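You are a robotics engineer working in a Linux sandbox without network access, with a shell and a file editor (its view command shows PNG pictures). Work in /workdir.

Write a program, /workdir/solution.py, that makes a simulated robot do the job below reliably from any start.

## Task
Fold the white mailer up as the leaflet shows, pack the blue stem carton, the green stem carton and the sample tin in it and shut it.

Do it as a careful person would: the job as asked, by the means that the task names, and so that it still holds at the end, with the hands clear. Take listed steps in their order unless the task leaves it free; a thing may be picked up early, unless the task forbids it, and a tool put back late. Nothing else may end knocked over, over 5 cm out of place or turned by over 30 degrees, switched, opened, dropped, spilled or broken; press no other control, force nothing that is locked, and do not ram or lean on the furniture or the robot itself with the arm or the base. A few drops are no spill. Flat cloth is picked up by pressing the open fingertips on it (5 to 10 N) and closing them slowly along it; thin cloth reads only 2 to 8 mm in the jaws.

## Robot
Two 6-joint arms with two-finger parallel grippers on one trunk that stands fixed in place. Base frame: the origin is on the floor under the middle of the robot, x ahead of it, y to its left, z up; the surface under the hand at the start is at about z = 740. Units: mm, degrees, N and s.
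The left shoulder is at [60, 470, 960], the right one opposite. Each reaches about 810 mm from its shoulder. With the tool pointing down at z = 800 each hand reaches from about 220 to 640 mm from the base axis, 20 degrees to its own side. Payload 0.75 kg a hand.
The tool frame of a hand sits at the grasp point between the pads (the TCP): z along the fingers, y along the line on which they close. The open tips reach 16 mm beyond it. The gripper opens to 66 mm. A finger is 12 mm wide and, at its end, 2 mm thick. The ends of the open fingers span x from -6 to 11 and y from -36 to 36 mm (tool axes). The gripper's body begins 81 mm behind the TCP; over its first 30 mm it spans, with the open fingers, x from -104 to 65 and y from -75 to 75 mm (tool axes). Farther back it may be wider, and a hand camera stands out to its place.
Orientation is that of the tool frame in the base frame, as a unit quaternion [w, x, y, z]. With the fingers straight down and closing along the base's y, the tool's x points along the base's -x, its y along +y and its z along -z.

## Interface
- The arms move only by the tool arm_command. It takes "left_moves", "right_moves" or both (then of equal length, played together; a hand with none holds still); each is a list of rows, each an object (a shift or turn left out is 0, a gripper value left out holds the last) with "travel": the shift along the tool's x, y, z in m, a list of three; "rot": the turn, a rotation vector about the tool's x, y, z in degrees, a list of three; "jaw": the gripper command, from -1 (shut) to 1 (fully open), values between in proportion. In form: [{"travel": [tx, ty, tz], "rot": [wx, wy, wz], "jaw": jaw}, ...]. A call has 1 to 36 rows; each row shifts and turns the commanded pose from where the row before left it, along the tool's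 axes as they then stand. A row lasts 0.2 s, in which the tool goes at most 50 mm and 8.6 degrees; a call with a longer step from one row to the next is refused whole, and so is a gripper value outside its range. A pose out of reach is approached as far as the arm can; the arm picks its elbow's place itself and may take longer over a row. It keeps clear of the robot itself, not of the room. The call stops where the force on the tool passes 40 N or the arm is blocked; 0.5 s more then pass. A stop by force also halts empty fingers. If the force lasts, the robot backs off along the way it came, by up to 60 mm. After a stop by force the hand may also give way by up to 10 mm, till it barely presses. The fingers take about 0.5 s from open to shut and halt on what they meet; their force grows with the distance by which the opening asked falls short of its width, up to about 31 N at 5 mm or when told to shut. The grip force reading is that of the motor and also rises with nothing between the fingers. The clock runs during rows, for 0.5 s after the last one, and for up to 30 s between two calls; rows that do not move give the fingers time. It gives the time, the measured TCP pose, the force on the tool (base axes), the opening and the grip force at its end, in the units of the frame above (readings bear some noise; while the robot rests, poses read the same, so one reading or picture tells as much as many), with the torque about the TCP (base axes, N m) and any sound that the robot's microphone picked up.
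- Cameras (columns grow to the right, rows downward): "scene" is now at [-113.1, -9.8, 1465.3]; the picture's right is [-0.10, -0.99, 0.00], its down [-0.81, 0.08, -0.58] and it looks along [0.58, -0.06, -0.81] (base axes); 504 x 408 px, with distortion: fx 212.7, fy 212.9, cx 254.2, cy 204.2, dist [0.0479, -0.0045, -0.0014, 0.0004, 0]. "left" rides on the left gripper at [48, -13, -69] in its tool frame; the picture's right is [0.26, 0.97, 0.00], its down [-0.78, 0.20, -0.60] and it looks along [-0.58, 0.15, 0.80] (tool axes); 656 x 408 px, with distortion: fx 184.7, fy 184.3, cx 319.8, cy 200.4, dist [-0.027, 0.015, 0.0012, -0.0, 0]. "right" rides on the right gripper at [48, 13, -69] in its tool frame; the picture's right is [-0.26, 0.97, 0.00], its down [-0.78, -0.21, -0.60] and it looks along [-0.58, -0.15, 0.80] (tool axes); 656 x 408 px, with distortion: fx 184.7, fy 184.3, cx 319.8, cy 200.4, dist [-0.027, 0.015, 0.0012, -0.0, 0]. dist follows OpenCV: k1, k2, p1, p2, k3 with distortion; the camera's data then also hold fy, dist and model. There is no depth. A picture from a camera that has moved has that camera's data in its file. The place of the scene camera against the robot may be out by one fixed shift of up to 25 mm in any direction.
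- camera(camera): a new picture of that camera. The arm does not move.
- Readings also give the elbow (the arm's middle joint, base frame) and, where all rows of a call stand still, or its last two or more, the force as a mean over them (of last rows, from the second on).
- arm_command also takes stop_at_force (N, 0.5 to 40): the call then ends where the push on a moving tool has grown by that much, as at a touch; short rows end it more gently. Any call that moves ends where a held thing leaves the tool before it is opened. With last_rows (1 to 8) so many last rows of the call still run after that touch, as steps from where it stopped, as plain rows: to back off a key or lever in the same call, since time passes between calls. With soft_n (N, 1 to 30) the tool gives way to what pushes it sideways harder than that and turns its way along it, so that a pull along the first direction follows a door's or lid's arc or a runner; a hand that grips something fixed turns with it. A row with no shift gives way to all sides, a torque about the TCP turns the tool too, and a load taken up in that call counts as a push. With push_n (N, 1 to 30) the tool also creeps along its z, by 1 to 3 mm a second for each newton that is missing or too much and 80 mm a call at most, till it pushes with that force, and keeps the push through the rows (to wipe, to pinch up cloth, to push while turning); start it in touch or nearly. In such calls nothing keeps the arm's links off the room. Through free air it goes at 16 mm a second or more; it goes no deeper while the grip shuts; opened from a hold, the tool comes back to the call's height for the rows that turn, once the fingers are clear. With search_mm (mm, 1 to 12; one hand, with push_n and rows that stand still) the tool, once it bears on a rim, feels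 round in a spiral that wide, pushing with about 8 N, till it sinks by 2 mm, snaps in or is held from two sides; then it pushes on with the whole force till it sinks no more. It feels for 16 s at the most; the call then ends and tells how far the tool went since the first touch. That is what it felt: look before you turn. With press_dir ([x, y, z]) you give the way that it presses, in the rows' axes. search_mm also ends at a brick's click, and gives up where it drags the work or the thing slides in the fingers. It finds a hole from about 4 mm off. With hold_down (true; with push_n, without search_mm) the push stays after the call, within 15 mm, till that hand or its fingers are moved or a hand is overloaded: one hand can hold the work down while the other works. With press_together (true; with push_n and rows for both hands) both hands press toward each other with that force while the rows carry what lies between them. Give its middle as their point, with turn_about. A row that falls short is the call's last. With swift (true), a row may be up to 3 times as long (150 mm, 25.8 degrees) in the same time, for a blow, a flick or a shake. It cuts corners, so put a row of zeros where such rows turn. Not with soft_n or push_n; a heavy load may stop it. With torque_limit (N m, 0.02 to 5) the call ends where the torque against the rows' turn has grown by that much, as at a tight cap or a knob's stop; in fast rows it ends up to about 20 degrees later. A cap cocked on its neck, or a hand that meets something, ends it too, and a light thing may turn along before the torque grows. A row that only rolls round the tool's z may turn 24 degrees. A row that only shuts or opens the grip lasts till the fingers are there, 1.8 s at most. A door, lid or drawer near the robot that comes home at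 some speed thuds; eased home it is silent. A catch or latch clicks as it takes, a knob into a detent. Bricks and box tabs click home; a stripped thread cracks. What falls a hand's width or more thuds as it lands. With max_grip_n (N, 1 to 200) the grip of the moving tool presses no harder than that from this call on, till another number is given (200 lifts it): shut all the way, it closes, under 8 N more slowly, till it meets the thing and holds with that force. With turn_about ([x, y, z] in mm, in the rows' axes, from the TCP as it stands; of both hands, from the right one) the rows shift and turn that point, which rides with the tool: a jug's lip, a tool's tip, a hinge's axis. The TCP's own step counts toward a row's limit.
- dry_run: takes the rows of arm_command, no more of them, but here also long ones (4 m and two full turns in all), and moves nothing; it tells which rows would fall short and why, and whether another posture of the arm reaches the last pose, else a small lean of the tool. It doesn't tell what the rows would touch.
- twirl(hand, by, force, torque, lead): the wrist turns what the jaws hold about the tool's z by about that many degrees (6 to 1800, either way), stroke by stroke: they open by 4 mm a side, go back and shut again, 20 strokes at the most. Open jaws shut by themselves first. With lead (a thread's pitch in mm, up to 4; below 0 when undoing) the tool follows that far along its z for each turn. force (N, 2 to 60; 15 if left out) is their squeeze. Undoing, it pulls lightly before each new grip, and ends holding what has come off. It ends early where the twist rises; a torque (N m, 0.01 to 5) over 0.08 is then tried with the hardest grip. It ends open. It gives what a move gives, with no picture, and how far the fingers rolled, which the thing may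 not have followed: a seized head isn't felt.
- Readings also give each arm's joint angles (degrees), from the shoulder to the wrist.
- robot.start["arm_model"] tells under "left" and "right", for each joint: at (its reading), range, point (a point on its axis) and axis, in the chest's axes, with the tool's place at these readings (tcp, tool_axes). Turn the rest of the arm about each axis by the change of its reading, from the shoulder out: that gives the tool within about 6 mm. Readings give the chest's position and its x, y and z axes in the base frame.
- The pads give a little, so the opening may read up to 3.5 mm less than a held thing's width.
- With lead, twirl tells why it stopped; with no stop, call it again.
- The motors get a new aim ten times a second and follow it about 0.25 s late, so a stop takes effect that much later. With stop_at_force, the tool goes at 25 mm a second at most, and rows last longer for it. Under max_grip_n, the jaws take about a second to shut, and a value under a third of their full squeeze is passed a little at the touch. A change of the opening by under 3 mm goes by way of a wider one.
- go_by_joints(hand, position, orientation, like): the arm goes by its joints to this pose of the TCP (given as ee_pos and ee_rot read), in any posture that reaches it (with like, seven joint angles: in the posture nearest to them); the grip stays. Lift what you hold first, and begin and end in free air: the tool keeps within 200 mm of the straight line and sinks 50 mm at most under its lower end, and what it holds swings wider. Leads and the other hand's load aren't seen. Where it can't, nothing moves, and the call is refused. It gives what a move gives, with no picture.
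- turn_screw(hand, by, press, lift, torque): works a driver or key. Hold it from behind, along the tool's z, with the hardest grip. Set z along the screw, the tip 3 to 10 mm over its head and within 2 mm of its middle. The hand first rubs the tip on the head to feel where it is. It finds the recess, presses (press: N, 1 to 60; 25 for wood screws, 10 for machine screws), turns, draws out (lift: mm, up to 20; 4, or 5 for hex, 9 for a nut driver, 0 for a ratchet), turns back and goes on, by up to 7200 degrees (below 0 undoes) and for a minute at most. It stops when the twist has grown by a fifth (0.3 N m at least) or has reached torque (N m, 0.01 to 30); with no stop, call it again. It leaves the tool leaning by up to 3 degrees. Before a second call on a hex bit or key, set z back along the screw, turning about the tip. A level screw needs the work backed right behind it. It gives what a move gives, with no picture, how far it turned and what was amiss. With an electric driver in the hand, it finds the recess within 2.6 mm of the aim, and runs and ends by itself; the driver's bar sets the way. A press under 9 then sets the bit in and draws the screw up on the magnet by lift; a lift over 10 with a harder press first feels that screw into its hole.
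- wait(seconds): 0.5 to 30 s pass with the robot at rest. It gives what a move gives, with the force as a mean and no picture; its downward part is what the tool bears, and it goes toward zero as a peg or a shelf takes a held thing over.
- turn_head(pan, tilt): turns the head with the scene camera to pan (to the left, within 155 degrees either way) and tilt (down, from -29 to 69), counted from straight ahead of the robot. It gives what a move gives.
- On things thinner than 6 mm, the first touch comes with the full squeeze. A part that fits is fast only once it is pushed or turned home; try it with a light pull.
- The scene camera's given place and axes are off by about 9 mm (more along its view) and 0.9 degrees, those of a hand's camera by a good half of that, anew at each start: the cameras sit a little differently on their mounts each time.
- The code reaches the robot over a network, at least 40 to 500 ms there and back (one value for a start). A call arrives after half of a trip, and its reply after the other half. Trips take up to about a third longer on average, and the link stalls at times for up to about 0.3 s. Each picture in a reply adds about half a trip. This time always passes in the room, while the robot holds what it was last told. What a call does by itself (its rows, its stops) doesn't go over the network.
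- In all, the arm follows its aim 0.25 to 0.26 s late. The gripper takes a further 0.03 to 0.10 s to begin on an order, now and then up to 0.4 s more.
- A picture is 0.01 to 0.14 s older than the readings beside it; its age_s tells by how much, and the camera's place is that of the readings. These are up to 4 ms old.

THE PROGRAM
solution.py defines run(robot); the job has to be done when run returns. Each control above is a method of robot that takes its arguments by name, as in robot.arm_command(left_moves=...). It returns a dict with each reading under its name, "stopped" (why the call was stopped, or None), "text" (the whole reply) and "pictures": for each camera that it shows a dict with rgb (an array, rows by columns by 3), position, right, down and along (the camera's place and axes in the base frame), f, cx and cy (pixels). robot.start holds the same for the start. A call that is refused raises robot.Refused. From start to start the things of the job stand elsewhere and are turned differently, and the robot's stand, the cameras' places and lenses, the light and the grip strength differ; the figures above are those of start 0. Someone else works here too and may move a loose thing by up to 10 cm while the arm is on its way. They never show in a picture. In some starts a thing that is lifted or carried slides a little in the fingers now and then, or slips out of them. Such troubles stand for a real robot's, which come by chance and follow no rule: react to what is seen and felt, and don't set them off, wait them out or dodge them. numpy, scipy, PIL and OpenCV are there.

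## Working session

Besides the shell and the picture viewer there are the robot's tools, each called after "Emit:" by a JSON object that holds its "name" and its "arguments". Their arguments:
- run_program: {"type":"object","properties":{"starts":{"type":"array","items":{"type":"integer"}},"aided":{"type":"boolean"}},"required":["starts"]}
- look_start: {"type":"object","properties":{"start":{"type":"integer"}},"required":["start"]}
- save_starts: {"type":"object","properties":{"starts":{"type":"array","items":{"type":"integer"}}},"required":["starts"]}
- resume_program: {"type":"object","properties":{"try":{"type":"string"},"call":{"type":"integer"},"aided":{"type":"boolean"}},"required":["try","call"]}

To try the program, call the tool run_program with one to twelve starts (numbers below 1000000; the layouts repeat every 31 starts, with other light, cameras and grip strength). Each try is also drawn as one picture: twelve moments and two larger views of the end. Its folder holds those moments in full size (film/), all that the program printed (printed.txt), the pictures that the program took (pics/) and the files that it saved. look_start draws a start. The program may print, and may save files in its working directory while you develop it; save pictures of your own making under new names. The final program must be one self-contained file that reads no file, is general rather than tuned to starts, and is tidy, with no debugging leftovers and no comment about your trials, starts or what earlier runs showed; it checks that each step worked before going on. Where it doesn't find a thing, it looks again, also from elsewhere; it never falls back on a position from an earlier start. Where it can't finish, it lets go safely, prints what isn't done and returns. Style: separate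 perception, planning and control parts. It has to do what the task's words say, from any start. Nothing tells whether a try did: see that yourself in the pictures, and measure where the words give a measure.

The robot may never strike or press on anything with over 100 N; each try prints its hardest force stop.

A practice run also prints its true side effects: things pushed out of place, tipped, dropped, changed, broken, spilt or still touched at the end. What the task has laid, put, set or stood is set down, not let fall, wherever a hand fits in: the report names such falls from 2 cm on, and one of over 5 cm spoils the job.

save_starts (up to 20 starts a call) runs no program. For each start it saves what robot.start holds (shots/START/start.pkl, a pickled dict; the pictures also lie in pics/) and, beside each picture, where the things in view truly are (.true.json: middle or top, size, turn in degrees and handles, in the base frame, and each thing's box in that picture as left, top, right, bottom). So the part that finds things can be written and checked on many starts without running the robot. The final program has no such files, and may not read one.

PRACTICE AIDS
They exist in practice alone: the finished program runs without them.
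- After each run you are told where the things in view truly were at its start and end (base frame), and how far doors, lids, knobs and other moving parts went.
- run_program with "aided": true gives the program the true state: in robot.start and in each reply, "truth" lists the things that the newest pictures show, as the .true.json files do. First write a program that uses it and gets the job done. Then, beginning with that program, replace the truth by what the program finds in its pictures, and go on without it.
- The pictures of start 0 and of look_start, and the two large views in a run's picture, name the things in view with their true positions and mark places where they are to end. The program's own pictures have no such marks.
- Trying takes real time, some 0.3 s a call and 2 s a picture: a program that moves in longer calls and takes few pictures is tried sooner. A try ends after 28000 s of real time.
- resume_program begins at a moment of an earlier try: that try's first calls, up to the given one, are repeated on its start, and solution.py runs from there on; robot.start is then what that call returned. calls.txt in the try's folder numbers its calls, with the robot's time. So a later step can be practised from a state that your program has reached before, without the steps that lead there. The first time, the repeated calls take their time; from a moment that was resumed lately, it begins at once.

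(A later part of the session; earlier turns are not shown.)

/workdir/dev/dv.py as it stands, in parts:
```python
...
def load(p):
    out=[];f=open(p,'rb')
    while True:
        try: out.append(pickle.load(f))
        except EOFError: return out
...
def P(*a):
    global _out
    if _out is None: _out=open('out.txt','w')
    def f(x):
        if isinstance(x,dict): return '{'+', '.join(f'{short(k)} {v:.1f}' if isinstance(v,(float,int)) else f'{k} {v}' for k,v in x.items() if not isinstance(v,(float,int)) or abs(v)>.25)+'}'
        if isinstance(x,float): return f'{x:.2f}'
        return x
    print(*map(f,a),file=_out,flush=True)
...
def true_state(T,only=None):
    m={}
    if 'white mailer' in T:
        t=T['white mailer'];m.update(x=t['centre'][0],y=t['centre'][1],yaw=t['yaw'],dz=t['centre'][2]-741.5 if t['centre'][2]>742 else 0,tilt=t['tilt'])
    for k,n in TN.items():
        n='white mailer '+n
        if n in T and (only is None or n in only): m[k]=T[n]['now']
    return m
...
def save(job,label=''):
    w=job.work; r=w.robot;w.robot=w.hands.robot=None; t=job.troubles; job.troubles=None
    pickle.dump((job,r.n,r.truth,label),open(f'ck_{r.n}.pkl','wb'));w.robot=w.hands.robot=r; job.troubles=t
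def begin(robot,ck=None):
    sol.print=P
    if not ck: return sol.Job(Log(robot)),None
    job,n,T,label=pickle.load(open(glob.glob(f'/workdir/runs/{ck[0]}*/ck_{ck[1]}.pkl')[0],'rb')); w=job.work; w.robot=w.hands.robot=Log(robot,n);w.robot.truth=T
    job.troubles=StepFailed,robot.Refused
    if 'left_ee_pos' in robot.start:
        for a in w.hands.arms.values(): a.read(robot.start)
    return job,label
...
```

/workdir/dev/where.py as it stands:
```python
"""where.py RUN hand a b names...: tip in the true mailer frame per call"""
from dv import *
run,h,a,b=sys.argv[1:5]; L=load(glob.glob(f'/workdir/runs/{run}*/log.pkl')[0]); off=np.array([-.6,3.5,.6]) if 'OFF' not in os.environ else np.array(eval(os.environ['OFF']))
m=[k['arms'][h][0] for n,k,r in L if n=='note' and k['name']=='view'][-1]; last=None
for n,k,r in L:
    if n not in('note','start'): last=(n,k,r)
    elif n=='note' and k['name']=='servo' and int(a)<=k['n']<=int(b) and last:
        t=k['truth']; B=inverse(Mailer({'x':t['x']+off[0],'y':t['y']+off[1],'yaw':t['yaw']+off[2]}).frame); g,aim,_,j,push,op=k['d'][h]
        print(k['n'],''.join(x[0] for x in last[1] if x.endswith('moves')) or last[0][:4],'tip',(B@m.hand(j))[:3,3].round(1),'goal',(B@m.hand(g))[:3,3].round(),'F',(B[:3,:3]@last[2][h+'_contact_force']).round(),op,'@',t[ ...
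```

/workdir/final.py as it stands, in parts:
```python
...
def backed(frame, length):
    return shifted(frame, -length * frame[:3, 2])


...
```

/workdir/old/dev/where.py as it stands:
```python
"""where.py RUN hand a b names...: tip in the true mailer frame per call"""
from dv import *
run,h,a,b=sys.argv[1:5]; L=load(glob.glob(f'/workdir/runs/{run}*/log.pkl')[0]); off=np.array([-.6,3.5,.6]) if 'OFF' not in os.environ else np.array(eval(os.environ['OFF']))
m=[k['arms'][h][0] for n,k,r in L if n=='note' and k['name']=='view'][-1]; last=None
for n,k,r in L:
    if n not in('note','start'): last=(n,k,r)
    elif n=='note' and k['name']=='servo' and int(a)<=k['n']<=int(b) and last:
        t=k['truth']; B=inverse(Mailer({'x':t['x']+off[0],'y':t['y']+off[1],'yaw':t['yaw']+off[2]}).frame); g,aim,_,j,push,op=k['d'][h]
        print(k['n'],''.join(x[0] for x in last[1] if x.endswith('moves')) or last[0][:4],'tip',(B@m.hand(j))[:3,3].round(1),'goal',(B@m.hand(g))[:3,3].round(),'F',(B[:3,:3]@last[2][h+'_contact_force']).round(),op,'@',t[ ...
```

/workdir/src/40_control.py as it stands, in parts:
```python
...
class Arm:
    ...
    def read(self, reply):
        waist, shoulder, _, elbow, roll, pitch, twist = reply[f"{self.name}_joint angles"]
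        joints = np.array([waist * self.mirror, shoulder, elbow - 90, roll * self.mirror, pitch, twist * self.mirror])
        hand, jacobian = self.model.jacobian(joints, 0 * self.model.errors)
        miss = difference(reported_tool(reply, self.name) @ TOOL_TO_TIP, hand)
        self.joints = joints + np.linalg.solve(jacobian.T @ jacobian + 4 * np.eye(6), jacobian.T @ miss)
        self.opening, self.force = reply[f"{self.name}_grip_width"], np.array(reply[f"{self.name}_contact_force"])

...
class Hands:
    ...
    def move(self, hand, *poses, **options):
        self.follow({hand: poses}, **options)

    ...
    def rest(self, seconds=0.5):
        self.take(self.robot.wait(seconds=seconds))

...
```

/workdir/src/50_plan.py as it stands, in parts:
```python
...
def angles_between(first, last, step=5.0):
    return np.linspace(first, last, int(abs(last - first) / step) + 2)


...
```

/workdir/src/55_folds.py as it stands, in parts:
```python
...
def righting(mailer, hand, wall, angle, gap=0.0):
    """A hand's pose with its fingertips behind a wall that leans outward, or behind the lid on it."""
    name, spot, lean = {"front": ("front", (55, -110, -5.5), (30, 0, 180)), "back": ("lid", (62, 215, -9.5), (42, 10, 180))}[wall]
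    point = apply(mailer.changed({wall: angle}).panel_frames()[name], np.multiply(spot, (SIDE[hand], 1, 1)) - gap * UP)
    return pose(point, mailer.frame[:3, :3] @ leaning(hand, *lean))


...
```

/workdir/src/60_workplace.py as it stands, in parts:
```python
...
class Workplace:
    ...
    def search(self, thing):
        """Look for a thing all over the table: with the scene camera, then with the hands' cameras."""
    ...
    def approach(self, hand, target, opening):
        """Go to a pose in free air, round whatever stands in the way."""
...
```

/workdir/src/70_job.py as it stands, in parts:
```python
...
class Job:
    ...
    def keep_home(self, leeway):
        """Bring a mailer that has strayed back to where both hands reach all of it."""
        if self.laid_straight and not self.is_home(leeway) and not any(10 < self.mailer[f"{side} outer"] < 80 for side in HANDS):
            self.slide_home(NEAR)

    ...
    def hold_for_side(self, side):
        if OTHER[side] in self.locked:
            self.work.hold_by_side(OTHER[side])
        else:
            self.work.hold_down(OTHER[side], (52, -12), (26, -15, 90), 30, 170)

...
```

```bash
cd /workdir && for d in runs/079_*; do echo "== ${d##*/}"; sed -n '/bend the lid/,/pack the sample/p' $d/out.txt | grep -v "far -" | grep "spot b\|push the\|spot g" | cut -c1-70 | tr '\n' '|'; echo; done
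```

```text
== 079_start59
446 spot b 342,155,3 true 345,149,2 z749|466 spot b 386,-23,-87 true 388,-28,-87 z752|# 468 push the blue stem carton to the back t1049 real1462|482 spot b 417,-22,88 true 420,-30,88 z752|# 482 push the blue stem carton to the back t1066 real1487|513 spot b 412,-21,83 true 413,-27,82 z752|# 513 push the blue stem carton to the back t1120 real1541|Trouble while trying to push the blue stem carton to the back: a hand |# 543 push the blue stem carton to the back t1172 real1594|
== 079_start60
432 spot b 351,163,-1 true 352,162,0 z749|451 spot b 383,-14,89 true 385,-14,-90 z752|# 453 push the blue stem carton to the back t987 real1300|464 spot b 415,-16,86 true 416,-18,86 z752|469 spot g 464,-437,-18 true 465,-439,-18 z749|489 spot g 374,-10,-89 true 376,-12,-90 z752|
== 079_start61
445 spot b 343,160,3 true 337,161,3 z749|462 spot b 385,-11,-88 true 379,-9,-87 z752|# 464 push the blue stem carton to the back t998 real1358|475 spot b 419,-11,-89 true 413,-10,-89 z752|480 spot g 463,-445,18 true 457,-444,18 z749|490 spot g NONE true 360,-449,20 z749|496 spot g 365,-450,19 true 360,-449,20 z749|514 spot g 381,-11,-87 true 375,-9,-86 z752|
== 079_start62
450 spot b 356,161,-2 true 352,161,-2 z749|460 spot b NONE true 277,154,-2 z749|466 spot b 280,155,-2 true 277,154,-2 z749|486 spot b 385,-17,88 true 383,-17,89 z752|# 488 push the blue stem carton to the back t1077 real1463|498 spot b 416,-21,84 true 413,-21,85 z752|# 498 push the blue stem carton to the back t1091 real1480|510 spot b 423,-22,84 true 421,-22,84 z752|515 spot g 380,-380,39 true 377,-382,39 z749|534 spot g 381,-16,87 true 379,-16,88 z752|
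== 079_start63
457 spot b 350,158,1 true 346,156,1 z749|476 spot b 382,-15,90 true 379,-18,-90 z752|# 478 push the blue stem carton to the back t1152 real1518|488 spot b 417,-18,86 true 413,-21,85 z752|493 spot g 301,-431,-9 true 296,-434,-9 z749|511 spot g 375,-15,-88 true 372,-18,-88 z752|
== 079_start64
493 spot b 354,161,1 true 357,157,0 z749|511 spot b 387,-13,89 true 388,-17,89 z752|# 513 push the blue stem carton to the back t1150 real1473|523 spot b 422,-16,89 true 423,-20,89 z752|528 spot g 340,-408,-6 true 336,-411,-7 z749|547 spot g 380,-13,-89 true 381,-16,-89 z752|
== 079_start65
439 spot b 353,173,-0 true 348,177,1 z749|457 spot b 387,0,89 true 384,5,-89 z752|# 459 push the blue stem carton to the back t988 real1343|472 spot b 422,-2,86 true 420,2,87 z752|477 spot g 400,-452,-4 true 403,-448,-3 z749|497 spot g 380,-4,90 true 378,1,-89 z752|
== 079_start66
456 spot b 349,160,1 true 350,159,1 z749|474 spot b 385,-12,90 true 386,-14,-90 z752|# 476 push the blue stem carton to the back t1241 real1570|489 spot b 419,-12,-89 true 420,-15,-89 z752|494 spot g 307,-431,-14 true 305,-432,-14 z749|512 spot g 377,-14,-89 true 378,-15,-89 z752|
== 079_start81
418 spot b 349,166,3 true 352,165,3 z749|436 spot b 390,-8,-88 true 394,-8,-88 z752|# 438 push the blue stem carton to the back t1059 real1417|450 spot b 426,-10,87 true 430,-11,88 z752|455 spot g 327,-419,33 true 331,-420,33 z749|475 spot g 385,-6,-88 true 389,-6,-88 z752|
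== 079_start82
443 spot b 350,160,0 true 345,164,1 z749|463 spot b 383,-16,90 true 382,-9,-89 z752|# 465 push the blue stem carton to the back t1147 real1496|478 spot b 417,-18,86 true 415,-12,87 z752|483 spot g 335,-443,25 true 339,-439,26 z749|501 spot g 376,-15,-89 true 375,-9,-88 z752|
== 079_start87

== 079_start88
440 spot b 347,159,1 true 341,160,2 z749|458 spot b 383,-13,-89 true 378,-12,-89 z752|# 460 push the blue stem carton to the back t1113 real1470|473 spot b 420,-16,86 true 414,-15,86 z752|478 spot g 358,-389,-6 true 354,-388,-6 z749|495 spot g 379,-15,-89 true 374,-13,-89 z752|
```

```bash
cd /workdir && ls runs/079_start59/pics | tail -22 | tr '\n' ' '; grep -v "far -" runs/079_start59/out.txt | sed -n '/right back ear/,/bend the lid/p' | cut -c1-170
```

```text
530_scene.json 530_scene.png 537_left.json 537_left.png 538_right.json 538_right.png 539_scene.json 539_scene.png 551_left.json 551_left.png 552_scene.json 552_scene.png 553_left.json 553_left.png 576_scene.json 576_scene.png 581_left.json 581_left.png 582_right.json 582_right.png 583_scene.json 583_scene.png # 236 fold the right back ear in t489 real634
243 look 0.84 @382,-15,-89.3 err -4,5,1
256 look 0.92 @384,-15,-89.4 err -2,5,1 front 89 back 79 Rbe 83
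# 256 fold the right front ear in t548 real700
267 look 0.90 @385,-15,-89.0 err -2,6,0 front 75 back 79 Rfe 89
# 267 lock the right side wall t580 real754
283 look 0.92 @387,-15,-88.1 err -2,6,1 front 89 back 93
287 look 0.90 @387,-15,-88.0 err -2,6,0
298 look 0.90 @388,-16,-87.3 err -2,5,1 front 90 back 88 Router 33
  >> 309 heard: click, click
316 look 0.70 @387,-16,-87.3 err -3,6,1 Router 94(TRUE 90)
# 316 fold the left back ear in t701 real947
323 look 0.95 @386,-15,-87.2 err -3,6,1 Lfe -16 Lbe -32 Router 94?(TRUE 90)
328 look 0.80 @387,-15,-87.0 err -2,6,1 Router 94?(TRUE 90)
346 look 0.52 @384,-14,-86.0 err -2,8,2 TILT 2 Lbe 87? Router 94?(TRUE 90) Rtop 81?(TRUE 85) Rinner 98(TRUE 94)
351 look 0.71 @384,-19,-86.9 err -1,4,1 TILT 1 Lbe 92 Router 94?(TRUE 90) Rtop 81?(TRUE 85) Rinner 98?(TRUE 94)
# 351 fold the left front ear in t794 real1082
362 look 0.81 @381,-18,-87.1 err -2,5,-0 Lfe 87?(TRUE 96) Router 94?(TRUE 90) Rtop 81?(TRUE 85) Rinner 98?(TRUE 94)
367 look 0.79 @381,-18,-86.8 err -2,5,0 Lfe 87? Router 94?(TRUE 90) Rtop 81?(TRUE 85) Rinner 98?(TRUE 94)
# 367 lock the left side wall t831 real1152
371 look 0.75 @381,-18,-86.8 err -2,5,0 Router 94?(TRUE 90) Rtop 81?(TRUE 85) Rinner 98?(TRUE 94)
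383 look 0.78 @383,-20,-87.1 err -1,5,1 Louter 33 Router 94?(TRUE 90) Rtop 81?(TRUE 86) Rinner 98?(TRUE 94)
STOP 389 stopped in row 2 (left hand): the held thing left the tool; the commanded pose is now the measu
  >> 396 heard: click, click
403 look 0.84 @382,-20,-87.7 err -3,6,0 Louter 90 Router 94?(TRUE 90) Rtop 81?(TRUE 89) Rinner 98(TRUE 91)
# 403 fetch the blue stem carton from behind the lid t919 real1293
407 spot b 558,172,-0 true 562,165,0 z749
  !! 415 left joint step [ 2.  2.  3. 25.  5. 26.] pitch 11
416 look 0.93 @385,-20,-87.4 err -0,6,1 Router 94?(TRUE 90) Rtop 81?(TRUE 89) Rinner 98?(TRUE 90)
423 spot b 341,155,3 true 345,149,2 z749
# 423 bend the lid back t958 real1344
```

```bash
cd /workdir && cat dev/mont.py dev/lk.py; ls runs/079_start59/pics | grep png | tr '\n' ' '
```

```text
import sys,glob,os
from PIL import Image,ImageDraw
def mont(files,cols=2,scale=1.0,out='/workdir/pics/m.png',gamma=1.0):
    ims=[]
    for f in files:
        im=Image.open(f).convert('RGB')
        if f.endswith('left.png') or f.endswith('right.png'): im=im.rotate(180)
        if gamma!=1: im=im.point(lambda v:255*(v/255)**gamma)
        im=im.resize((int(im.width*scale),int(im.height*scale)),Image.LANCZOS)
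        ImageDraw.Draw(im).text((3,3),os.path.basename(f),fill=(255,255,0)); ims.append(im)
    w=max(i.width for i in ims);h=max(i.height for i in ims)
    W=Image.new('RGB',(w*min(cols,len(ims)),h*((len(ims)+cols-1)//cols)))
    for i,im in enumerate(ims): W.paste(im,((i%cols)*w,(i//cols)*h))
    W.save(out)
if __name__=='__main__':
    mont(sys.argv[4:],int(sys.argv[1]),float(sys.argv[2]),gamma=float(sys.argv[3]))
"""lk.py RUN n...: redo a logged look and draw it"""
from looks import *
ims=[]
for l in looks(sys.argv[1]):
    if 'after' in l and str(l['n']) in sys.argv[2:]:
        views=[mk(*v) for v in l['views']]; ex=eval(os.environ['EX']) if 'EX' in os.environ else l['kw'].get('expect') or {}
        g=Mailer(l['before']).changed({n:v[1] for n,v in ex.items()}); t=time.time()
        f=refit_mailer(views,g,{n:(v[0],v[2]) for n,v in ex.items()})
        print(l['n'],round(f.agreement,2),round(time.time()-t,1),[v.name for v in views])
        for i,n in enumerate(PANELS):
            if n in ex or n!='floor' and abs(f.mailer[n]-l['truth'].get(n,0))>3: print('  ',n,round(f.mailer[n],1),'true',l['truth'].get(n),'found',f.found[i].round(1),'of',f.expected[i].round(1),'margin',round(f.margins.get(n,-1),1))
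        ims.append(draw(f,None))
W=max(i.shape[1] for i in ims); cv2.imwrite('/workdir/pics/m.png',np.concatenate([np.pad(i,((0,0),(0,W-i.shape[1]),(0,0))) for i in ims])[:,:,::-1])
000_left.png 000_right.png 000_scene.png 004_scene.png 009_right.png 013_right.png 017_right.png 021_right.png 026_right.png 030_right.png 034_right.png 038_right.png 042_right.png 050_left.png 053_left.png 057_left.png 061_left.png 065_left.png 069_left.png 073_left.png 076_left.png 080_left.png 085_scene.png 086_scene.png 089_left.png 100_scene.png 109_left.png 112_scene.png 113_scene.png 119_left.png 120_right.png 121_scene.png 126_left.png 127_right.png 128_scene.png 131_left.png 132_right.png 134_scene.png 139_left.png 140_right.png 141_scene.png 145_left.png 146_scene.png 152_right.png 161_right.png 177_right.png 178_scene.png 185_left.png 186_scene.png 192_right.png 202_right.png 219_right.png 220_scene.png 225_left.png 226_scene.png 248_left.png 249_right.png 250_scene.png 268_left.png 269_right.png 270_scene.png 276_left.png 277_scene.png 290_right.png 291_scene.png 302_right.png 303_scene.png 319_right.png 320_scene.png 324_right.png 335_right.png 336_scene.png 354_right.png 355_scene.png 361_left.png 362_scene.png 366_right.png 367_scene.png 384_left.png 385_scene.png 386_right.png 389_left.png 390_right.png 391_scene.png 401_left.png 402_scene.png 405_left.png 406_right.png 407_scene.png 411_left.png 422_left.png 423_scene.png 442_left.png 443_scene.png 447_left.png 456_scene.png 463_left.png 472_left.png 473_scene.png 474_right.png 477_left.png 478_right.png 479_scene.png 486_left.png 492_scene.png 497_scene.png 506_left.png 507_left.png 508_scene.png 519_left.png 520_scene.png 521_right.png 522_left.png 528_left.png 529_right.png 530_scene.png 537_left.png 538_right.png 539_scene.png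 551_left.png 552_scene.png 553_left.png 576_scene.png 581_left.png 582_right.png 583_scene.png 
```

```bash
cd /workdir/dev && p=../runs/079_start59/pics; python3 mont.py 2 1.2 1.6 $p/506_left.png $p/522_left.png $p/553_left.png $p/582_right.png
```

```text
(no output)
```

View /workdir/pics/m.png

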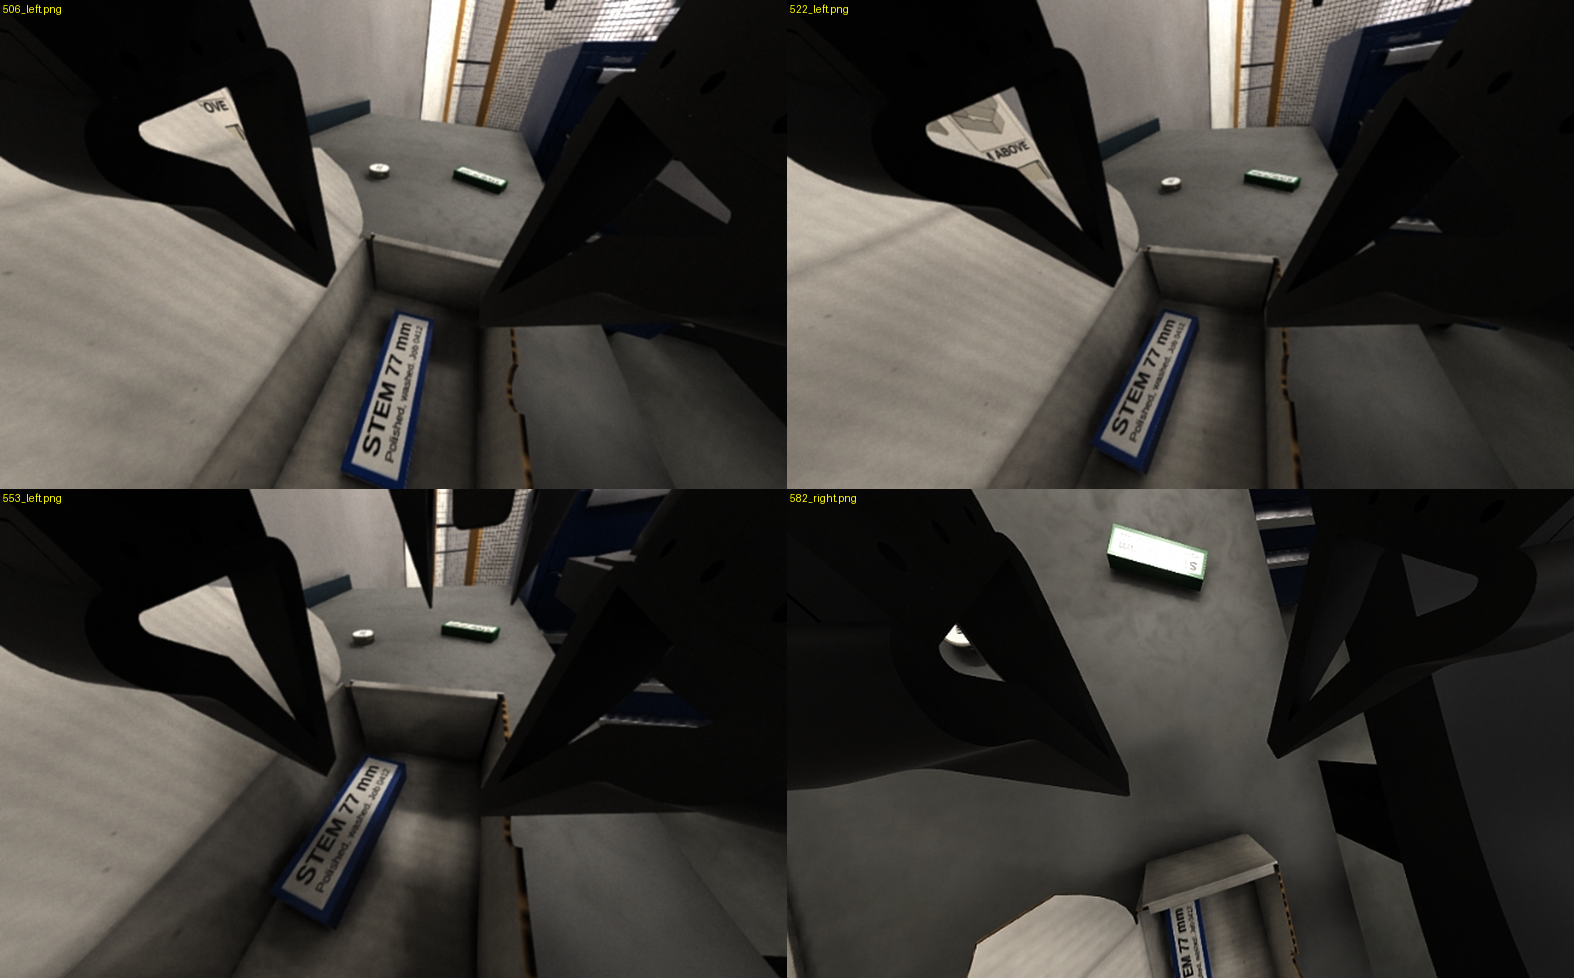

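```bash
cd /workdir/dev && python3 - <<'E'
from dv import *
from PIL import Image
L=load(glob.glob('/workdir/runs/079_start59/log.pkl')[0]); prev=None
for n,k,r in L:
    if n=='note' and k['name']=='servo' and k['n']>=316:
        t=k['truth']; cur=tuple(round(t.get(x,0)) for x in ('back','front','left back ear','left front ear','right back ear','right front ear','right top','right inner','left outer','left top','left inner','tilt'))
        if cur!=prev: print(k['n'],cur)
        prev=cur
im=Image.open('../runs/079_start59/pics/553_left.png').rotate(180).crop((130,180,460,408)).resize((1320,912),Image.LANCZOS).point(lambda v:255*(v/255)**.7); im.save('../pics/m.png')
E
```

```text
317 (87, 89, -32, -16, 90, 90, 80, 100, 1, 1, 0, 0)
334 (87, 89, -32, -16, 90, 90, 81, 98, 0, 1, 0, 2)
335 (87, 89, -32, -16, 90, 90, 82, 97, 0, 1, 0, 2)
336 (87, 89, -32, -16, 90, 90, 84, 95, 0, 1, 0, 3)
338 (87, 89, 50, -16, 90, 90, 85, 95, 0, 1, 0, 2)
339 (87, 89, 153, -16, 90, 90, 85, 94, 0, 1, 0, 2)
340 (87, 89, 155, -16, 90, 90, 85, 94, 0, 1, 0, 2)
341 (87, 89, 90, -16, 90, 90, 85, 94, 0, 1, 0, 2)
347 (87, 89, 90, -16, 89, 90, 85, 94, 0, 1, 0, 1)
355 (87, 89, 90, 87, 90, 90, 85, 94, 0, 1, 0, 1)
356 (87, 89, 90, 165, 89, 90, 85, 94, 0, 1, 0, 1)
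357 (87, 89, 90, 165, 90, 90, 85, 94, 0, 1, 0, 0)
358 (87, 89, 90, 96, 90, 90, 85, 94, 0, 1, 0, 0)
375 (87, 89, 90, 96, 89, 90, 85, 94, -1, 1, 0, 0)
376 (87, 89, 90, 96, 90, 90, 86, 94, 12, 13, 12, 0)
377 (87, 89, 90, 96, 90, 90, 86, 94, 44, 11, 10, 0)
378 (87, 89, 90, 96, 90, 90, 86, 94, 72, 8, 7, 0)
379 (87, 89, 90, 96, 90, 90, 86, 94, 70, 6, 5, 0)
380 (87, 89, 90, 96, 90, 90, 86, 94, 70, 1, 1, 0)
384 (87, 89, 90, 96, 90, 90, 86, 93, 70, 1, 1, 0)
386 (87, 89, 90, 96, 90, 90, 86, 93, 34, 1, 1, 0)
387 (87, 89, 90, 96, 90, 90, 86, 93, 90, 5, 5, 0)
388 (87, 89, 90, 95, 90, 90, 86, 93, 90, 99, 35, 0)
389 (87, 89, 90, 94, 90, 90, 86, 93, 90, 99, 44, 0)
390 (87, 89, 90, 94, 90, 90, 86, 93, 90, 99, 47, 0)
391 (87, 89, 90, 94, 90, 90, 86, 93, 90, 99, 46, 0)
392 (87, 89, 90, 92, 90, 90, 87, 93, 90, 99, 60, 0)
393 (87, 89, 90, 90, 90, 90, 88, 92, 90, 71, 109, 0)
395 (87, 89, 90, 90, 90, 90, 88, 92, 90, 80, 101, 0)
397 (87, 89, 90, 90, 90, 90, 89, 91, 90, 80, 101, 0)
398 (87, 89, 90, 90, 90, 90, 89, 91, 90, 80, 100, 0)
405 (87, 89, 90, 90, 90, 90, 89, 90, 90, 80, 100, 0)
427 (84, 89, 90, 90, 90, 90, 90, 90, 90, 80, 100, 0)
440 (84, 89, 90, 90, 89, 90, 89, 90, 90, 80, 100, 0)
443 (84, 89, 89, 90, 89, 90, 89, 90, 90, 80, 100, 0)
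475 (84, 89, 89, 90, 89, 90, 89, 90, 90, 80, 99, 0)
494 (84, 89, 90, 90, 90, 90, 89, 90, 90, 80, 99, 0)
496 (84, 89, 90, 90, 89, 90, 89, 90, 90, 80, 99, 0)
520 (84, 89, 89, 90, 89, 90, 89, 90, 90, 80, 99, 0)
```

View /workdir/pics/m.png

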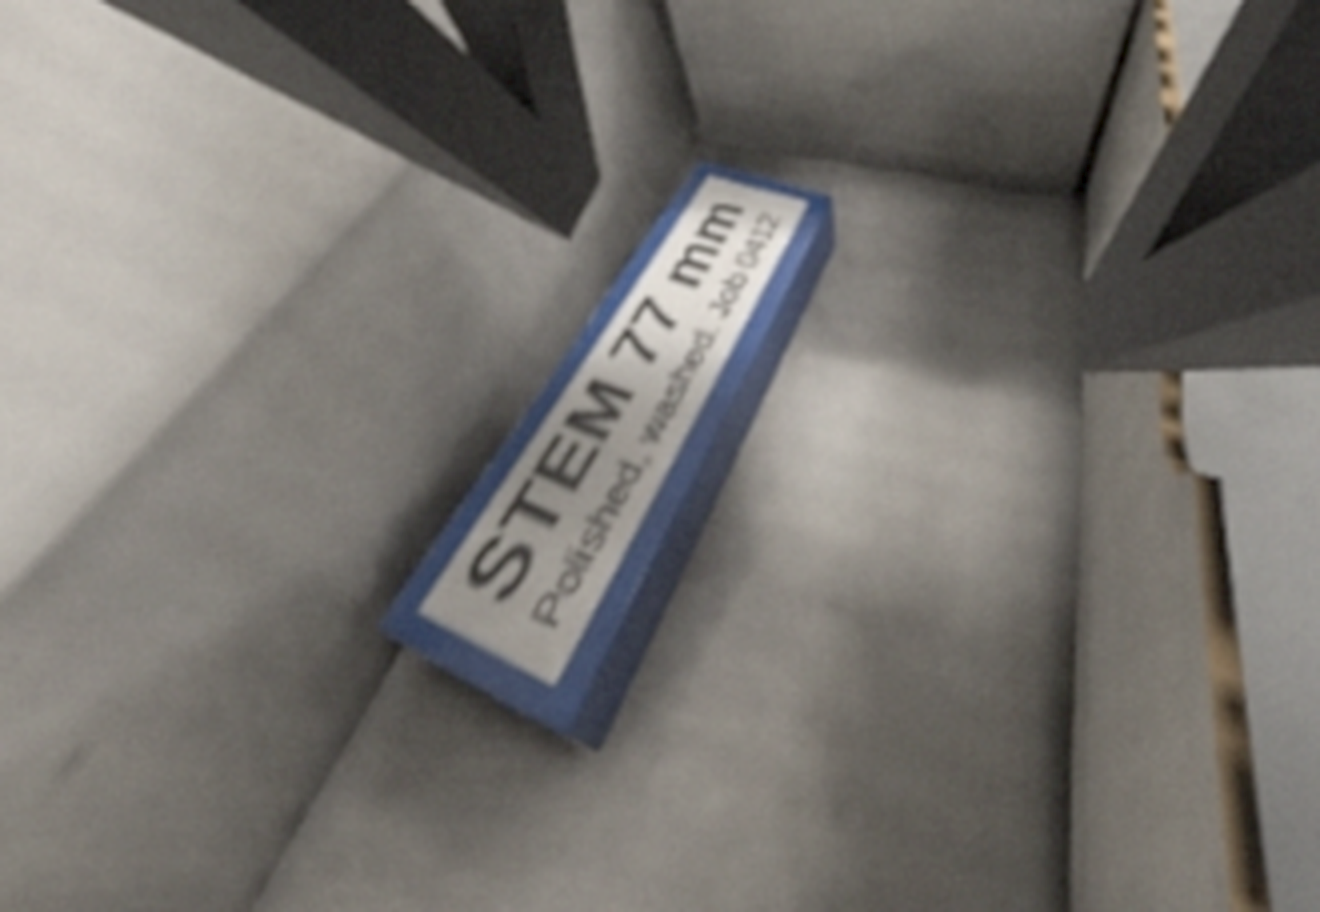

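```bash
cd /workdir/dev && cat > t50.py <<'E'
from dv import *
import re
for d in sorted(glob.glob(f'/workdir/runs/{sys.argv[1]}*')):
    ns=[int(m) for m in re.findall(r'# (\d+) push the',open(d+'/out.txt').read())]
    if not ns: continue
    L=load(d+'/log.pkl'); T={}; F={}; J={}; last=None; C={}
    for n,k,r in L:
        if n not in('note','start'):
            last=r
            for t in r.get('truth') or []:
                if t['name'].startswith('blue'): c=t
            if 'left_contact_force' in r: F[k['n']]=np.linalg.norm(r['left_contact_force']); C[k['n']]=c if 'c' in dir() else None
        elif n=='note' and k['name']=='servo': T[k['n']]=k['truth']; J[k['n']]=k['d']['left'][3]
    for a in ns:
        ks=[k for k in T if a<k<=a+11]
        t0,t1=T[ks[0]],T[ks[-1]]
        print(d[-7:],a,'slide',t1['x']-t0['x'],t1['y']-t0['y'],t1['yaw']-t0['yaw'],'back',t0['back'],'lid',t0['lid'],t1['lid'],'Lwing',t0['left wing'],'y',t0['y'],'Fmax',round(max(F.get(k,0) for k in ks)),'elbow',round(min(J[k][2] for k in ks)))
E
python3 t50.py 079
```

```text
start59 468 slide 10.0 -1.0 2.0 back 84.0 lid -44.0 -43.3 Lwing -0.0 y -25.0 Fmax 26 elbow -37
start59 482 slide 0.0 0.0 0.0 back 84.0 lid -43.3 -43.3 Lwing -0.0 y -26.0 Fmax 16 elbow -29
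start59 513 slide 0.0 0.0 0.0 back 84.0 lid -43.0 -43.0 Lwing -0.0 y -21.0 Fmax 32 elbow -30Traceback (most recent call last):
  File "/workdir/dev/t50.py", line 16, in <module>
    t0,t1=T[ks[0]],T[ks[-1]]
            ~~^^^
IndexError: list index out of range
```

```bash
cd /workdir/dev && sed -i 's/        t0,t1=T/        if not ks: continue\n        t0,t1=T/' t50.py && python3 t50.py 079 | tail -n +4; python3 where.py 079_start59 left 500 527 | cut -c1-110; cat ../src/20_arm.py | sed -n 1,60p
```

```text
start60 453 slide 4.0 -1.0 0.0 back 83.2 lid -43.8 -42.5 Lwing -1.1 y -14.0 Fmax 22 elbow -31
start61 464 slide 6.0 0.0 1.0 back 83.1 lid -43.3 -41.9 Lwing -0.9 y -12.0 Fmax 22 elbow -32
start62 488 slide 7.0 -1.0 0.0 back 83.1 lid -44.6 -43.4 Lwing 1.1 y -14.0 Fmax 22 elbow -33
start62 498 slide 3.0 0.0 0.0 back 83.1 lid -43.4 -43.3 Lwing 1.1 y -15.0 Fmax 23 elbow -30
start63 478 slide 5.0 0.0 1.0 back 83.1 lid -43.4 -42.5 Lwing 0.0 y -18.0 Fmax 23 elbow -32
start64 513 slide 3.0 1.0 2.0 back 83.0 lid -40.4 -39.0 Lwing -1.4 y -17.0 Fmax 24 elbow -33
start65 459 slide 4.0 0.0 1.0 back 83.0 lid -41.8 -40.2 Lwing -0.4 y 2.0 Fmax 22 elbow -28
start66 476 slide 4.0 -1.0 1.0 back 83.3 lid -41.6 -40.4 Lwing -1.1 y -14.0 Fmax 21 elbow -32
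start81 438 slide 5.0 -1.0 0.0 back 83.1 lid -42.8 -42.1 Lwing -0.5 y -8.0 Fmax 22 elbow -33
start82 465 slide 2.0 0.0 1.0 back 83.2 lid -44.3 -42.4 Lwing -0.0 y -9.0 Fmax 21 elbow -33
start88 460 slide 5.0 0.0 0.0 back 83.2 lid -43.6 -42.5 Lwing 0.0 y -14.0 Fmax 21 elbow -31
500 go_b tip [-89.2 -23.3 115.6] goal [-89. -25. 113.] F [ 1.  1. -5.] 36.1 @ 384.0 -20.0 -92.0 0
501 l tip [-1.4 24.4 92.5] goal [ 9.  8. 90.] F [-26.  -9.   2.] 0.0 @ 384.0 -20.0 -92.0 0
502 l tip [-1.3 24.8 92.5] goal [ 9.  8. 90.] F [-25.  -8.   3.] 0.0 @ 384.0 -20.0 -92.0 0
503 l tip [ 7.8  9.5 33. ] goal [ 9.  8. 30.] F [-1.  0.  5.] 0.0 @ 384.0 -20.0 -92.0 0
504 l tip [ 8.5 10.3 31.6] goal [ 9.  8. 30.] F [-4.  0.  8.] 0.0 @ 384.0 -20.0 -92.0 0
505 l tip [ 7.8  9.5 28.5] goal [ 9.  8. 30.] F [-21. -11.   7.] 0.0 @ 384.0 -20.0 -92.0 0
506 l tip [ 7.6  8.4 29.2] goal [ 9.  8. 30.] F [ 3.  8. -6.] 0.0 @ 384.0 -20.0 -92.0 0
507 l tip [11.5 12.1 21. ] goal [ 7. 10. 10.] F [-24. -16.  12.] 0.0 @ 389.0 -22.0 -92.0 0
508 l tip [11.7 12.2 20.3] goal [ 7. 10. 10.] F [-11.  -9.  18.] 0.0 @ 389.0 -22.0 -92.0 0
509 l tip [  1.2 -11.6  63.7] goal [  9.  -4. 100.] F [ 16.  12. -20.] 0.0 @ 388.0 -21.0 -92.0 0
510 l tip [  1.3 -11.8  64.7] goal [  9.  -4. 100.] F [ 23.  19. -18.] 66.1 @ 388.0 -21.0 -92.0 0
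514 go_b tip [  1.5 -11.4  66. ] goal [  9.  -4. 100.] F [ 14.  13. -19.] 66.1 @ 388.0 -21.0 -92.0 0
515 l tip [  2.5 -15.4  58.7] goal [ 7. -6. 90.] F [ 2.  2. -5.] 0.0 @ 388.0 -21.0 -92.0 0
516 l tip [10.6 -8.6 32.9] goal [ 7. -6. 30.] F [1. 3. 9.] 0.0 @ 388.0 -21.0 -92.0 0
517 l tip [ 8.1 -7.  28.7] goal [ 7. -6. 30.] F [3. 3. 8.] 0.0 @ 388.0 -21.0 -92.0 0
518 l tip [ 5.8 -7.3 29. ] goal [ 7. -6. 30.] F [ 7.  4. -6.] 0.0 @ 388.0 -21.0 -92.0 0
519 l tip [ 8.1 -3.8 34. ] goal [ 7. -6. 30.] F [-1. -1. -4.] 0.0 @ 388.0 -21.0 -92.0 0
520 l tip [17.1  8.8 19.9] goal [ 7. 14. 10.] F [-21. -20.  13.] 0.0 @ 388.0 -21.0 -92.0 0
521 l tip [16.3  9.2 16. ] goal [ 7. 14. 10.] F [ -5. -13.  17.] 0.0 @ 388.0 -21.0 -92.0 0
522 l tip [-2.5 -6.8 66.5] goal [  7.  -1. 100.] F [  9.   8. -20.] 0.0 @ 388.0 -21.0 -92.0 0
523 l tip [-2.5 -6.8 66.5] goal [  7.  -1. 100.] F [-11.  -8.  -2.] 65.8 @ 388.0 -21.0 -92.0 0
524 go_b tip [-2.6 -6.7 66.7] goal [-2. -7. 67.] F [-1. -1. -1.] 65.8 @ 388.0 -21.0 -92.0 0
525 go_b tip [-2.6 -6.8 66.7] goal [-2. -7. 67.] F [-2. -0. -3.] 65.8 @ 388.0 -21.0 -92.0 0
526 l tip [-2.6 -6.7 66.7] goal [-2. -7. 67.] F [-1. -1. -2.] 65.8 @ 388.0 -21.0 -92.0 0
527 l tip [-14.6 -14.1  73.7] goal [-13. -14. 135.] F [-11.  -6.   0.] 65.8 @ 388.0 -21.0 -92.0 0
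# ======================================================================
# Models: the arms
# ======================================================================
# A hand's pose is that of its tool frame moved to the middle of the fingertips.

JOINT_AXES = np.array([UP, Y_AXIS, Y_AXIS, X_AXIS, Y_AXIS, X_AXIS])
LINKS = np.array([(0, 0, 0), (59.55, 0, 300), (200, 0, 0), (100, 0, 0), (69.74, 0, 0), (130, 0, 0)], float)
JOINT_RANGE = np.array([(-170, 170), (-100, 69), (-78, 86), (-170, 170), (-102, 123), (-172, 172)], float)
FLANGE_TO_TOOL = turn(Y_AXIS * 90)
TOOL_TO_TIP = pose((3.0, 0.0, 16.0))
FULL_OPENING = 66.0

FINGER_WEDGE = np.array([(x * half, y, z) for half, ys, z in ((4.9, (0, 1.5), 0), (18, (0, 22), -55))
                         for x in (-1, 1) for y in ys], float)
FINGER_ROOT = cuboid((-18, 26), (0, 29), (-97, -52))
HAND_BODY = [cuboid((-26, 32), (-75, 75), (-128, -97)), cuboid((-25, 25), (-30, 30), (-216, -128)),
             cuboid((-107, -25), (-24, 24), (-145, -97)), cuboid((35, 62), (-28, 28), (-112, -80))]


def finger_blocks(opening):
    """Convex blocks of both fingers, in the hand's frame."""
    return [(block + (0, opening / 2, 0)) * (1, side, 1)
            for block in (FINGER_WEDGE, FINGER_ROOT) for side in (-1, 1)]


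class ArmModel:
    """Kinematics of one arm, as its motors read it and as it truly is."""

    # Joint offsets, shift and lean of the base, link lengths, shift and turn of the camera.
    ERROR_SPREAD = np.array([1.5, 1.5, 1.5, 3, 1.5, 1.5, 3, 3, 3, .5, .5, 1, 1, 5, 5, 5, .5, .5, .5])

    def __init__(self, shoulder, camera_mount):
        self.shoulder = np.array(shoulder, float)
        self.camera_mount = camera_mount
        self.errors = np.zeros(len(self.ERROR_SPREAD))

    def chain(self, joints, errors=None):
        """The hand's pose, and a point on each joint's axis with the axis."""
        errors = self.errors if errors is None else errors
        point, rotation = self.shoulder + errors[6:9], turn((errors[9], errors[10], 0))
        stretch = (1, 1 + errors[11] / 306, 1 + errors[12] / 200, 1, 1, 1)
        points, axes = [], []
        for axis, link, angle, scale in zip(JOINT_AXES, LINKS, joints + errors[:6], stretch):
            points.append(point)
            axes.append(rotation @ axis)
            rotation = rotation @ turn(axis * angle)
            point = point + rotation @ link * scale
        return pose(point, rotation @ FLANGE_TO_TOOL) @ TOOL_TO_TIP, np.array(points), np.array(axes)

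    def hand(self, joints, errors=None):
        return self.chain(joints, errors)[0]

    def tool_as_read(self, joints):
        return self.hand(joints, 0 * self.errors) @ inverse(TOOL_TO_TIP)

    def mount(self, errors=None):
        return nudged(self.camera_mount, (self.errors if errors is None else errors)[13:])

    def camera(self, joints, errors=None):
        return self.hand(joints, errors) @ self.mount(errors)
```

```bash
cd /workdir/dev && cat > t51.py <<'E'
"""back/lid/wing history during the first side's closing"""
from dv import *
import re
for d in sorted(glob.glob(f'/workdir/runs/{sys.argv[1]}*')):
    txt=open(d+'/out.txt').read()
    for side in sys.argv[2:]:
        m=re.search(rf'# (\d+) lock the {side}',txt)
        if not m: continue
        a=int(m[1]); L=load(d+'/log.pkl'); prev=None; out=[]
        for n,k,r in L:
            if n=='note' and k['name']=='servo' and k['n']>=a:
                t=k['truth']; cur=(round(t['back']),round(t['lid']),round(t[f'{side} wing']))
                if cur!=prev: out.append(f"{k['n']}:{cur[0]}/{cur[1]}/{cur[2]}@{t[side+' outer']:.0f}")
                prev=cur
                if t[side+' inner']>85: break
        print(d[-2:],side[0],' '.join(out[:14]))
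E
python3 t51.py 079 right left
```

```text
59 r 268:79/1/0@-0 271:93/5/0@-0 273:92/1/0@-0 291:91/1/0@14 292:89/1/0@45 293:88/1/0@72 302:87/1/0@90
59 l 368:87/1/0@0
60 r 260:80/1/1@-0 263:92/6/1@-0 264:93/6/1@-0 265:92/1/1@-0 284:90/1/1@44 285:89/1/1@73 294:88/1/1@90 298:87/1/1@90
60 l 363:87/1/-1@-0
61 r 278:80/1/-1@-0 281:93/6/-1@-0 283:92/1/-1@-0 302:89/1/-1@45 303:89/1/0@73 312:88/1/0@90
61 l 373:88/1/-1@-0 375:88/0/-1@-0
62 r 278:80/1/0@-0 281:93/5/0@-0 282:93/6/0@-0 283:92/2/0@-0 285:92/1/0@-0 301:91/1/0@15 302:89/1/0@45 312:88/1/0@90 316:87/1/0@90
62 l 376:87/1/1@-0 387:87/0/1@72
63 r 284:78/1/0@-0 287:93/5/0@-0 289:92/1/0@-0 308:89/1/0@45 318:88/1/0@90 322:87/1/0@90
63 l 387:87/0/0@-0
64 r 289:80/1/1@-0 292:92/5/1@-0 294:92/2/0@-0 300:92/1/0@0 314:91/1/0@45 324:90/1/0@90
64 l 385:90/-1/-2@0 394:90/-1/-1@43
65 r 272:80/1/0@-0 275:92/5/0@-0 277:92/2/0@-0 283:92/1/0@-0 297:90/1/0@44 298:89/1/0@72 307:88/1/0@89
65 l 368:88/1/0@0 377:88/0/0@72
66 r 261:79/1/0@-0 264:92/5/0@-0 266:92/1/0@-0 285:90/1/0@45 295:89/1/0@90
66 l 358:89/0/-1@-0
81 r 261:78/1/0@-0 264:93/5/0@-0 265:93/6/0@-0 266:92/1/0@-0 284:91/1/0@14 285:89/1/0@44 286:88/1/0@72 295:87/1/0@90
81 l 349:87/1/-1@0
82 r 264:78/1/0@-0 267:93/6/0@-0 269:92/1/0@-0 288:90/1/0@46 289:89/1/0@73 298:88/1/0@90 302:87/1/0@90
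82 l 368:87/0/0@-0
87 r 270:80/1/0@0 297:92/5/0@0 298:92/6/0@0 299:92/1/0@0 319:82/1/23@59 320:79/1/16@65 327:79/-1/16@65 329:92/5/16@65 331:92/1/16@65 340:77/1/90@90 341:78/-1/77@89 342:79/-1/79@89 343:79/-1/77@89
88 r 272:79/1/0@-0 275:93/6/0@-0 277:92/1/0@-0 295:91/1/0@15 296:89/1/0@45 306:88/1/0@90 310:87/1/0@90
88 l 367:87/1/0@-0
```

```bash
cd /workdir && grep -v "far -" runs/079_start87/out.txt | sed -n '/right back ear/,/^# 360/p' | cut -c1-150; cat > solution.py <<'E'
import sys; sys.path.insert(0,'/workdir/dev')
from dv import *
def run(robot):
    job,_=begin(robot,('079_start87',269)); w=job.work; H=w.hands
    job.keep_home(WORKABLE); job.hold_for_side('right'); m=job.mailer; side='right'
    for wall in ('back','front'):
        start=righting(m,side,wall,m[wall],8)
        w.approach(side,backed(start,60),0); H.move(side,start)
        for aim in (86,88,90,92,94,97):
            H.move(side,*[righting(m,side,wall,a) for a in angles_between(m[wall],aim)],pace=6); H.rest(1)
            t=true_state(w.robot.truth)
            H.move(side,righting(m,side,wall,80,8),pace=8); H.rest(1)
            u=true_state(w.robot.truth); P(wall,aim,t[wall],t['lid'],'->',u[wall],u['lid'])
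E
```

```text
# 238 fold the right back ear in t600 real755
245 look 0.90 @385,-8,-88.0 err -2,2,-0
258 look 0.91 @385,-8,-88.1 err -2,2,-0 front 90 back 79 Rbe 87
# 258 fold the right front ear in t669 real845
269 look 0.91 @388,-7,-85.9 err -2,2,0 front 74 back 80 Rfe 92
# 269 lock the right side wall t710 real902
  RECENTRE 269 {x 388.4, y -7.2, yaw -85.9}
279 look 0.88 @388,-5,-86.2 err -1,2,1
286 look 0.92 @384,-11,-90.3 err -2,1,1
291 look 0.92 @384,-10,-90.3 err -2,2,1
309 look 0.89 @386,-10,-89.5 err -1,2,1 front 90 back 93
313 look 0.86 @386,-10,-89.3 err -1,2,1
325 look 0.84 @389,-9,-87.4 err -2,2,1 front 90 back 78 Rwing 0?(TRUE 16) Router 32
335 look 0.80 @389,-9,-87.5 err -2,2,1 front 90 back 93 Rwing 0?(TRUE 16)
360 look 0.79 @387,-11,-88.2 err -2,1,1 front 91 back 93?(TRUE 81) Rwing 0?(TRUE 70) Router 54 Rtop 48(TRUE 37) Rinner 62(TRUE 72)
# 360 lock the right side wall t957 real1245
```

Emit:
{"name": "resume_program", "arguments": {"try": "079_start87", "call": 269, "aided": true}}

```text
start 87: the program ran to its end; ended at 887 s after 78 calls; force stops 0; side effects: stem mailer is still touched; picture: runs/080_start87/film.png
truly, at the start (base frame, mm): white mailer middle [342.0, -164.0, 741.0], turned -62.0 degrees; blue stem carton middle [423.0, 106.0, 749.0], turned 28.0 degrees; white mailer inside top [345.0, -162.0, 743.0], turned -62.0 degrees; green stem carton middle [316.0, -405.0, 749.0], turned 17.0 degrees; sample tin middle [541.0, -327.0, 748.0], turned -107.0 degrees; white mailer left inner wall middle [254.0, 3.0, 741.0], turned to 0.0 degrees (shut 90.0, open 0.0); white mailer left wall top middle [270.0, -27.0, 741.0], turned to 0.0 degrees (shut 90.0, open 0.0); white mailer left outer wall middle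 [286.0, -58.0, 741.0], turned to -0.0 degrees (shut 90.0, open 0.0); white mailer left back ear middle [366.0, -29.0, 741.0], turned to 0.0 degrees (shut 90.0, open 0.0); white mailer left front ear middle [217.0, -107.0, 741.0], turned to -0.0 degrees (shut 90.0, open 0.0); white mailer right inner wall middle [430.0, -331.0, 741.0], turned to 0.0 degrees (shut 90.0, open 0.0); white mailer left lid wing middle [445.0, 4.0, 741.0], turned to 0.0 degrees (shut 90.0, open 0.0); white mailer right wall top middle [414.0, -301.0, 741.0], turned to 0.0 degrees (shut 90.0, open 0.0); white mailer right outer wall middle [398.0, -270.0, 741.0], turned to -0.0 degrees (shut 90.0, open 0.0); white mailer right front ear middle [318.0, -299.0, 741.0], turned to -0.0 degrees (shut 90.0, open 0.0); white mailer back wall middle [418.0, -124.0, 741.0], turned to -0.0 degrees (shut 90.0, open 0.0)
truly, at the end (base frame, mm): white mailer middle [388.0, -12.0, 741.0], turned -90.0 degrees; blue stem carton middle [564.0, 168.0, 749.0], turned 0.0 degrees; white mailer inside top [392.0, -12.0, 743.0], turned -90.0 degrees; green stem carton middle [316.0, -405.0, 749.0], turned 17.0 degrees; white mailer right front ear middle [358.0, -96.0, 772.0], turned to 92.0 degrees (shut 90.0, open 0.0); white mailer left front ear middle [326.0, 96.0, 772.0], turned to -19.0 degrees (shut 90.0, open 0.0); white mailer left outer wall middle [388.0, 108.0, 742.0], turned to 0.1 degrees (shut 90.0, open 0.0); white mailer front wall middle [334.0, -12.0, 773.0], turned to 90.3 degrees (shut 90.0, open 0.0); white mailer left back ear middle [453.0, 94.0, 772.0], turned to -32.1 degrees (shut 90.0, open 0.0); white mailer back wall middle [441.0, -11.0, 773.0], turned to 92.5 degrees (shut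 90.0, open 0.0); white mailer left wall top middle [387.0, 143.0, 742.0], turned to -0.2 degrees (shut 90.0, open 0.0); white mailer right back ear middle [417.0, -98.0, 771.0], turned to 86.9 degrees (shut 90.0, open 0.0); white mailer right outer wall middle [388.0, -132.0, 742.0], turned to 0.0 degrees (shut 90.0, open 0.0); white mailer left lid wing middle [435.0, 89.0, 857.0], turned to 0.0 degrees (shut 90.0, open 0.0); white mailer lid middle [436.0, -11.0, 857.0], turned to 1.3 degrees (shut 90.0, open 0.0); white mailer left inner wall middle [387.0, 178.0, 742.0], turned to 0.2 degrees (shut 90.0, open 0.0)
truly, parts that move: white mailer left inner wall turns from 90 (shut) to 0 (open) degrees: 0 at the start, 0 to 0.3 on the way, 0.2 at the end; white mailer left wall top turns from 90 (shut) to 0 (open) degrees: 0 at the start, -0.3 to 1.4 on the way, -0.2 at the end; white mailer left outer wall turns from 90 (shut) to 0 (open) degrees: -0 at the start, -0.1 to 1.4 on the way, 0.1 at the end; white mailer left back ear turns from 90 (shut) to 0 (open) degrees: 0 at the start, -66.1 to 0.1 on the way, -32.1 at the end; white mailer left front ear turns from 90 (shut) to 0 (open) degrees: -0 at the start, -40.6 to -0 on the way, -19 at the end; white mailer right inner wall turns from 90 (shut) to 0 (open) degrees: 0 at the start, -0.2 to 1.2 on the way, 0.1 at the end; white mailer left lid wing turns from 90 (shut) to 0 (open) degrees: 0 at the start, 0 to 0 on the way, 0 at the end; white mailer right wall top turns from 90 (shut) to 0 (open) degrees: 0 at the start, -0.1 to 1.3 on the way, -0.1 at the end
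```

```bash
cd /workdir && ./o | cut -c1-150
```

```text
== /workdir/runs/080_start87
  RECENTRE 269 {x 388.4, y -7.2, yaw -85.9}
279 look 0.87 @388,-5,-86.3 err -1,2,1
286 look 0.93 @385,-10,-90.2 err -1,2,1
291 look 0.92 @385,-10,-90.2 err -1,2,1
back 86 86.70 0.60 -> 86.80 0.60
back 88 88.40 0.60 -> 88.50 0.60
back 90 90.00 0.60 -> 90.10 0.60
back 92 91.30 0.60 -> 91.40 0.60
back 94 92.50 1.70 -> 92.50 1.50
back 97 92.50 5.50 -> 92.50 1.40
front 86 88.20 1.40 -> 88.30 1.40
front 88 89.70 1.40 -> 89.90 1.40
front 90 91.50 1.40 -> 90.30 1.40
front 92 92.50 1.40 -> 90.30 1.40
front 94 92.50 1.40 -> 90.30 1.30
front 97 92.50 1.30 -> 90.30 1.30
04:26:05
```

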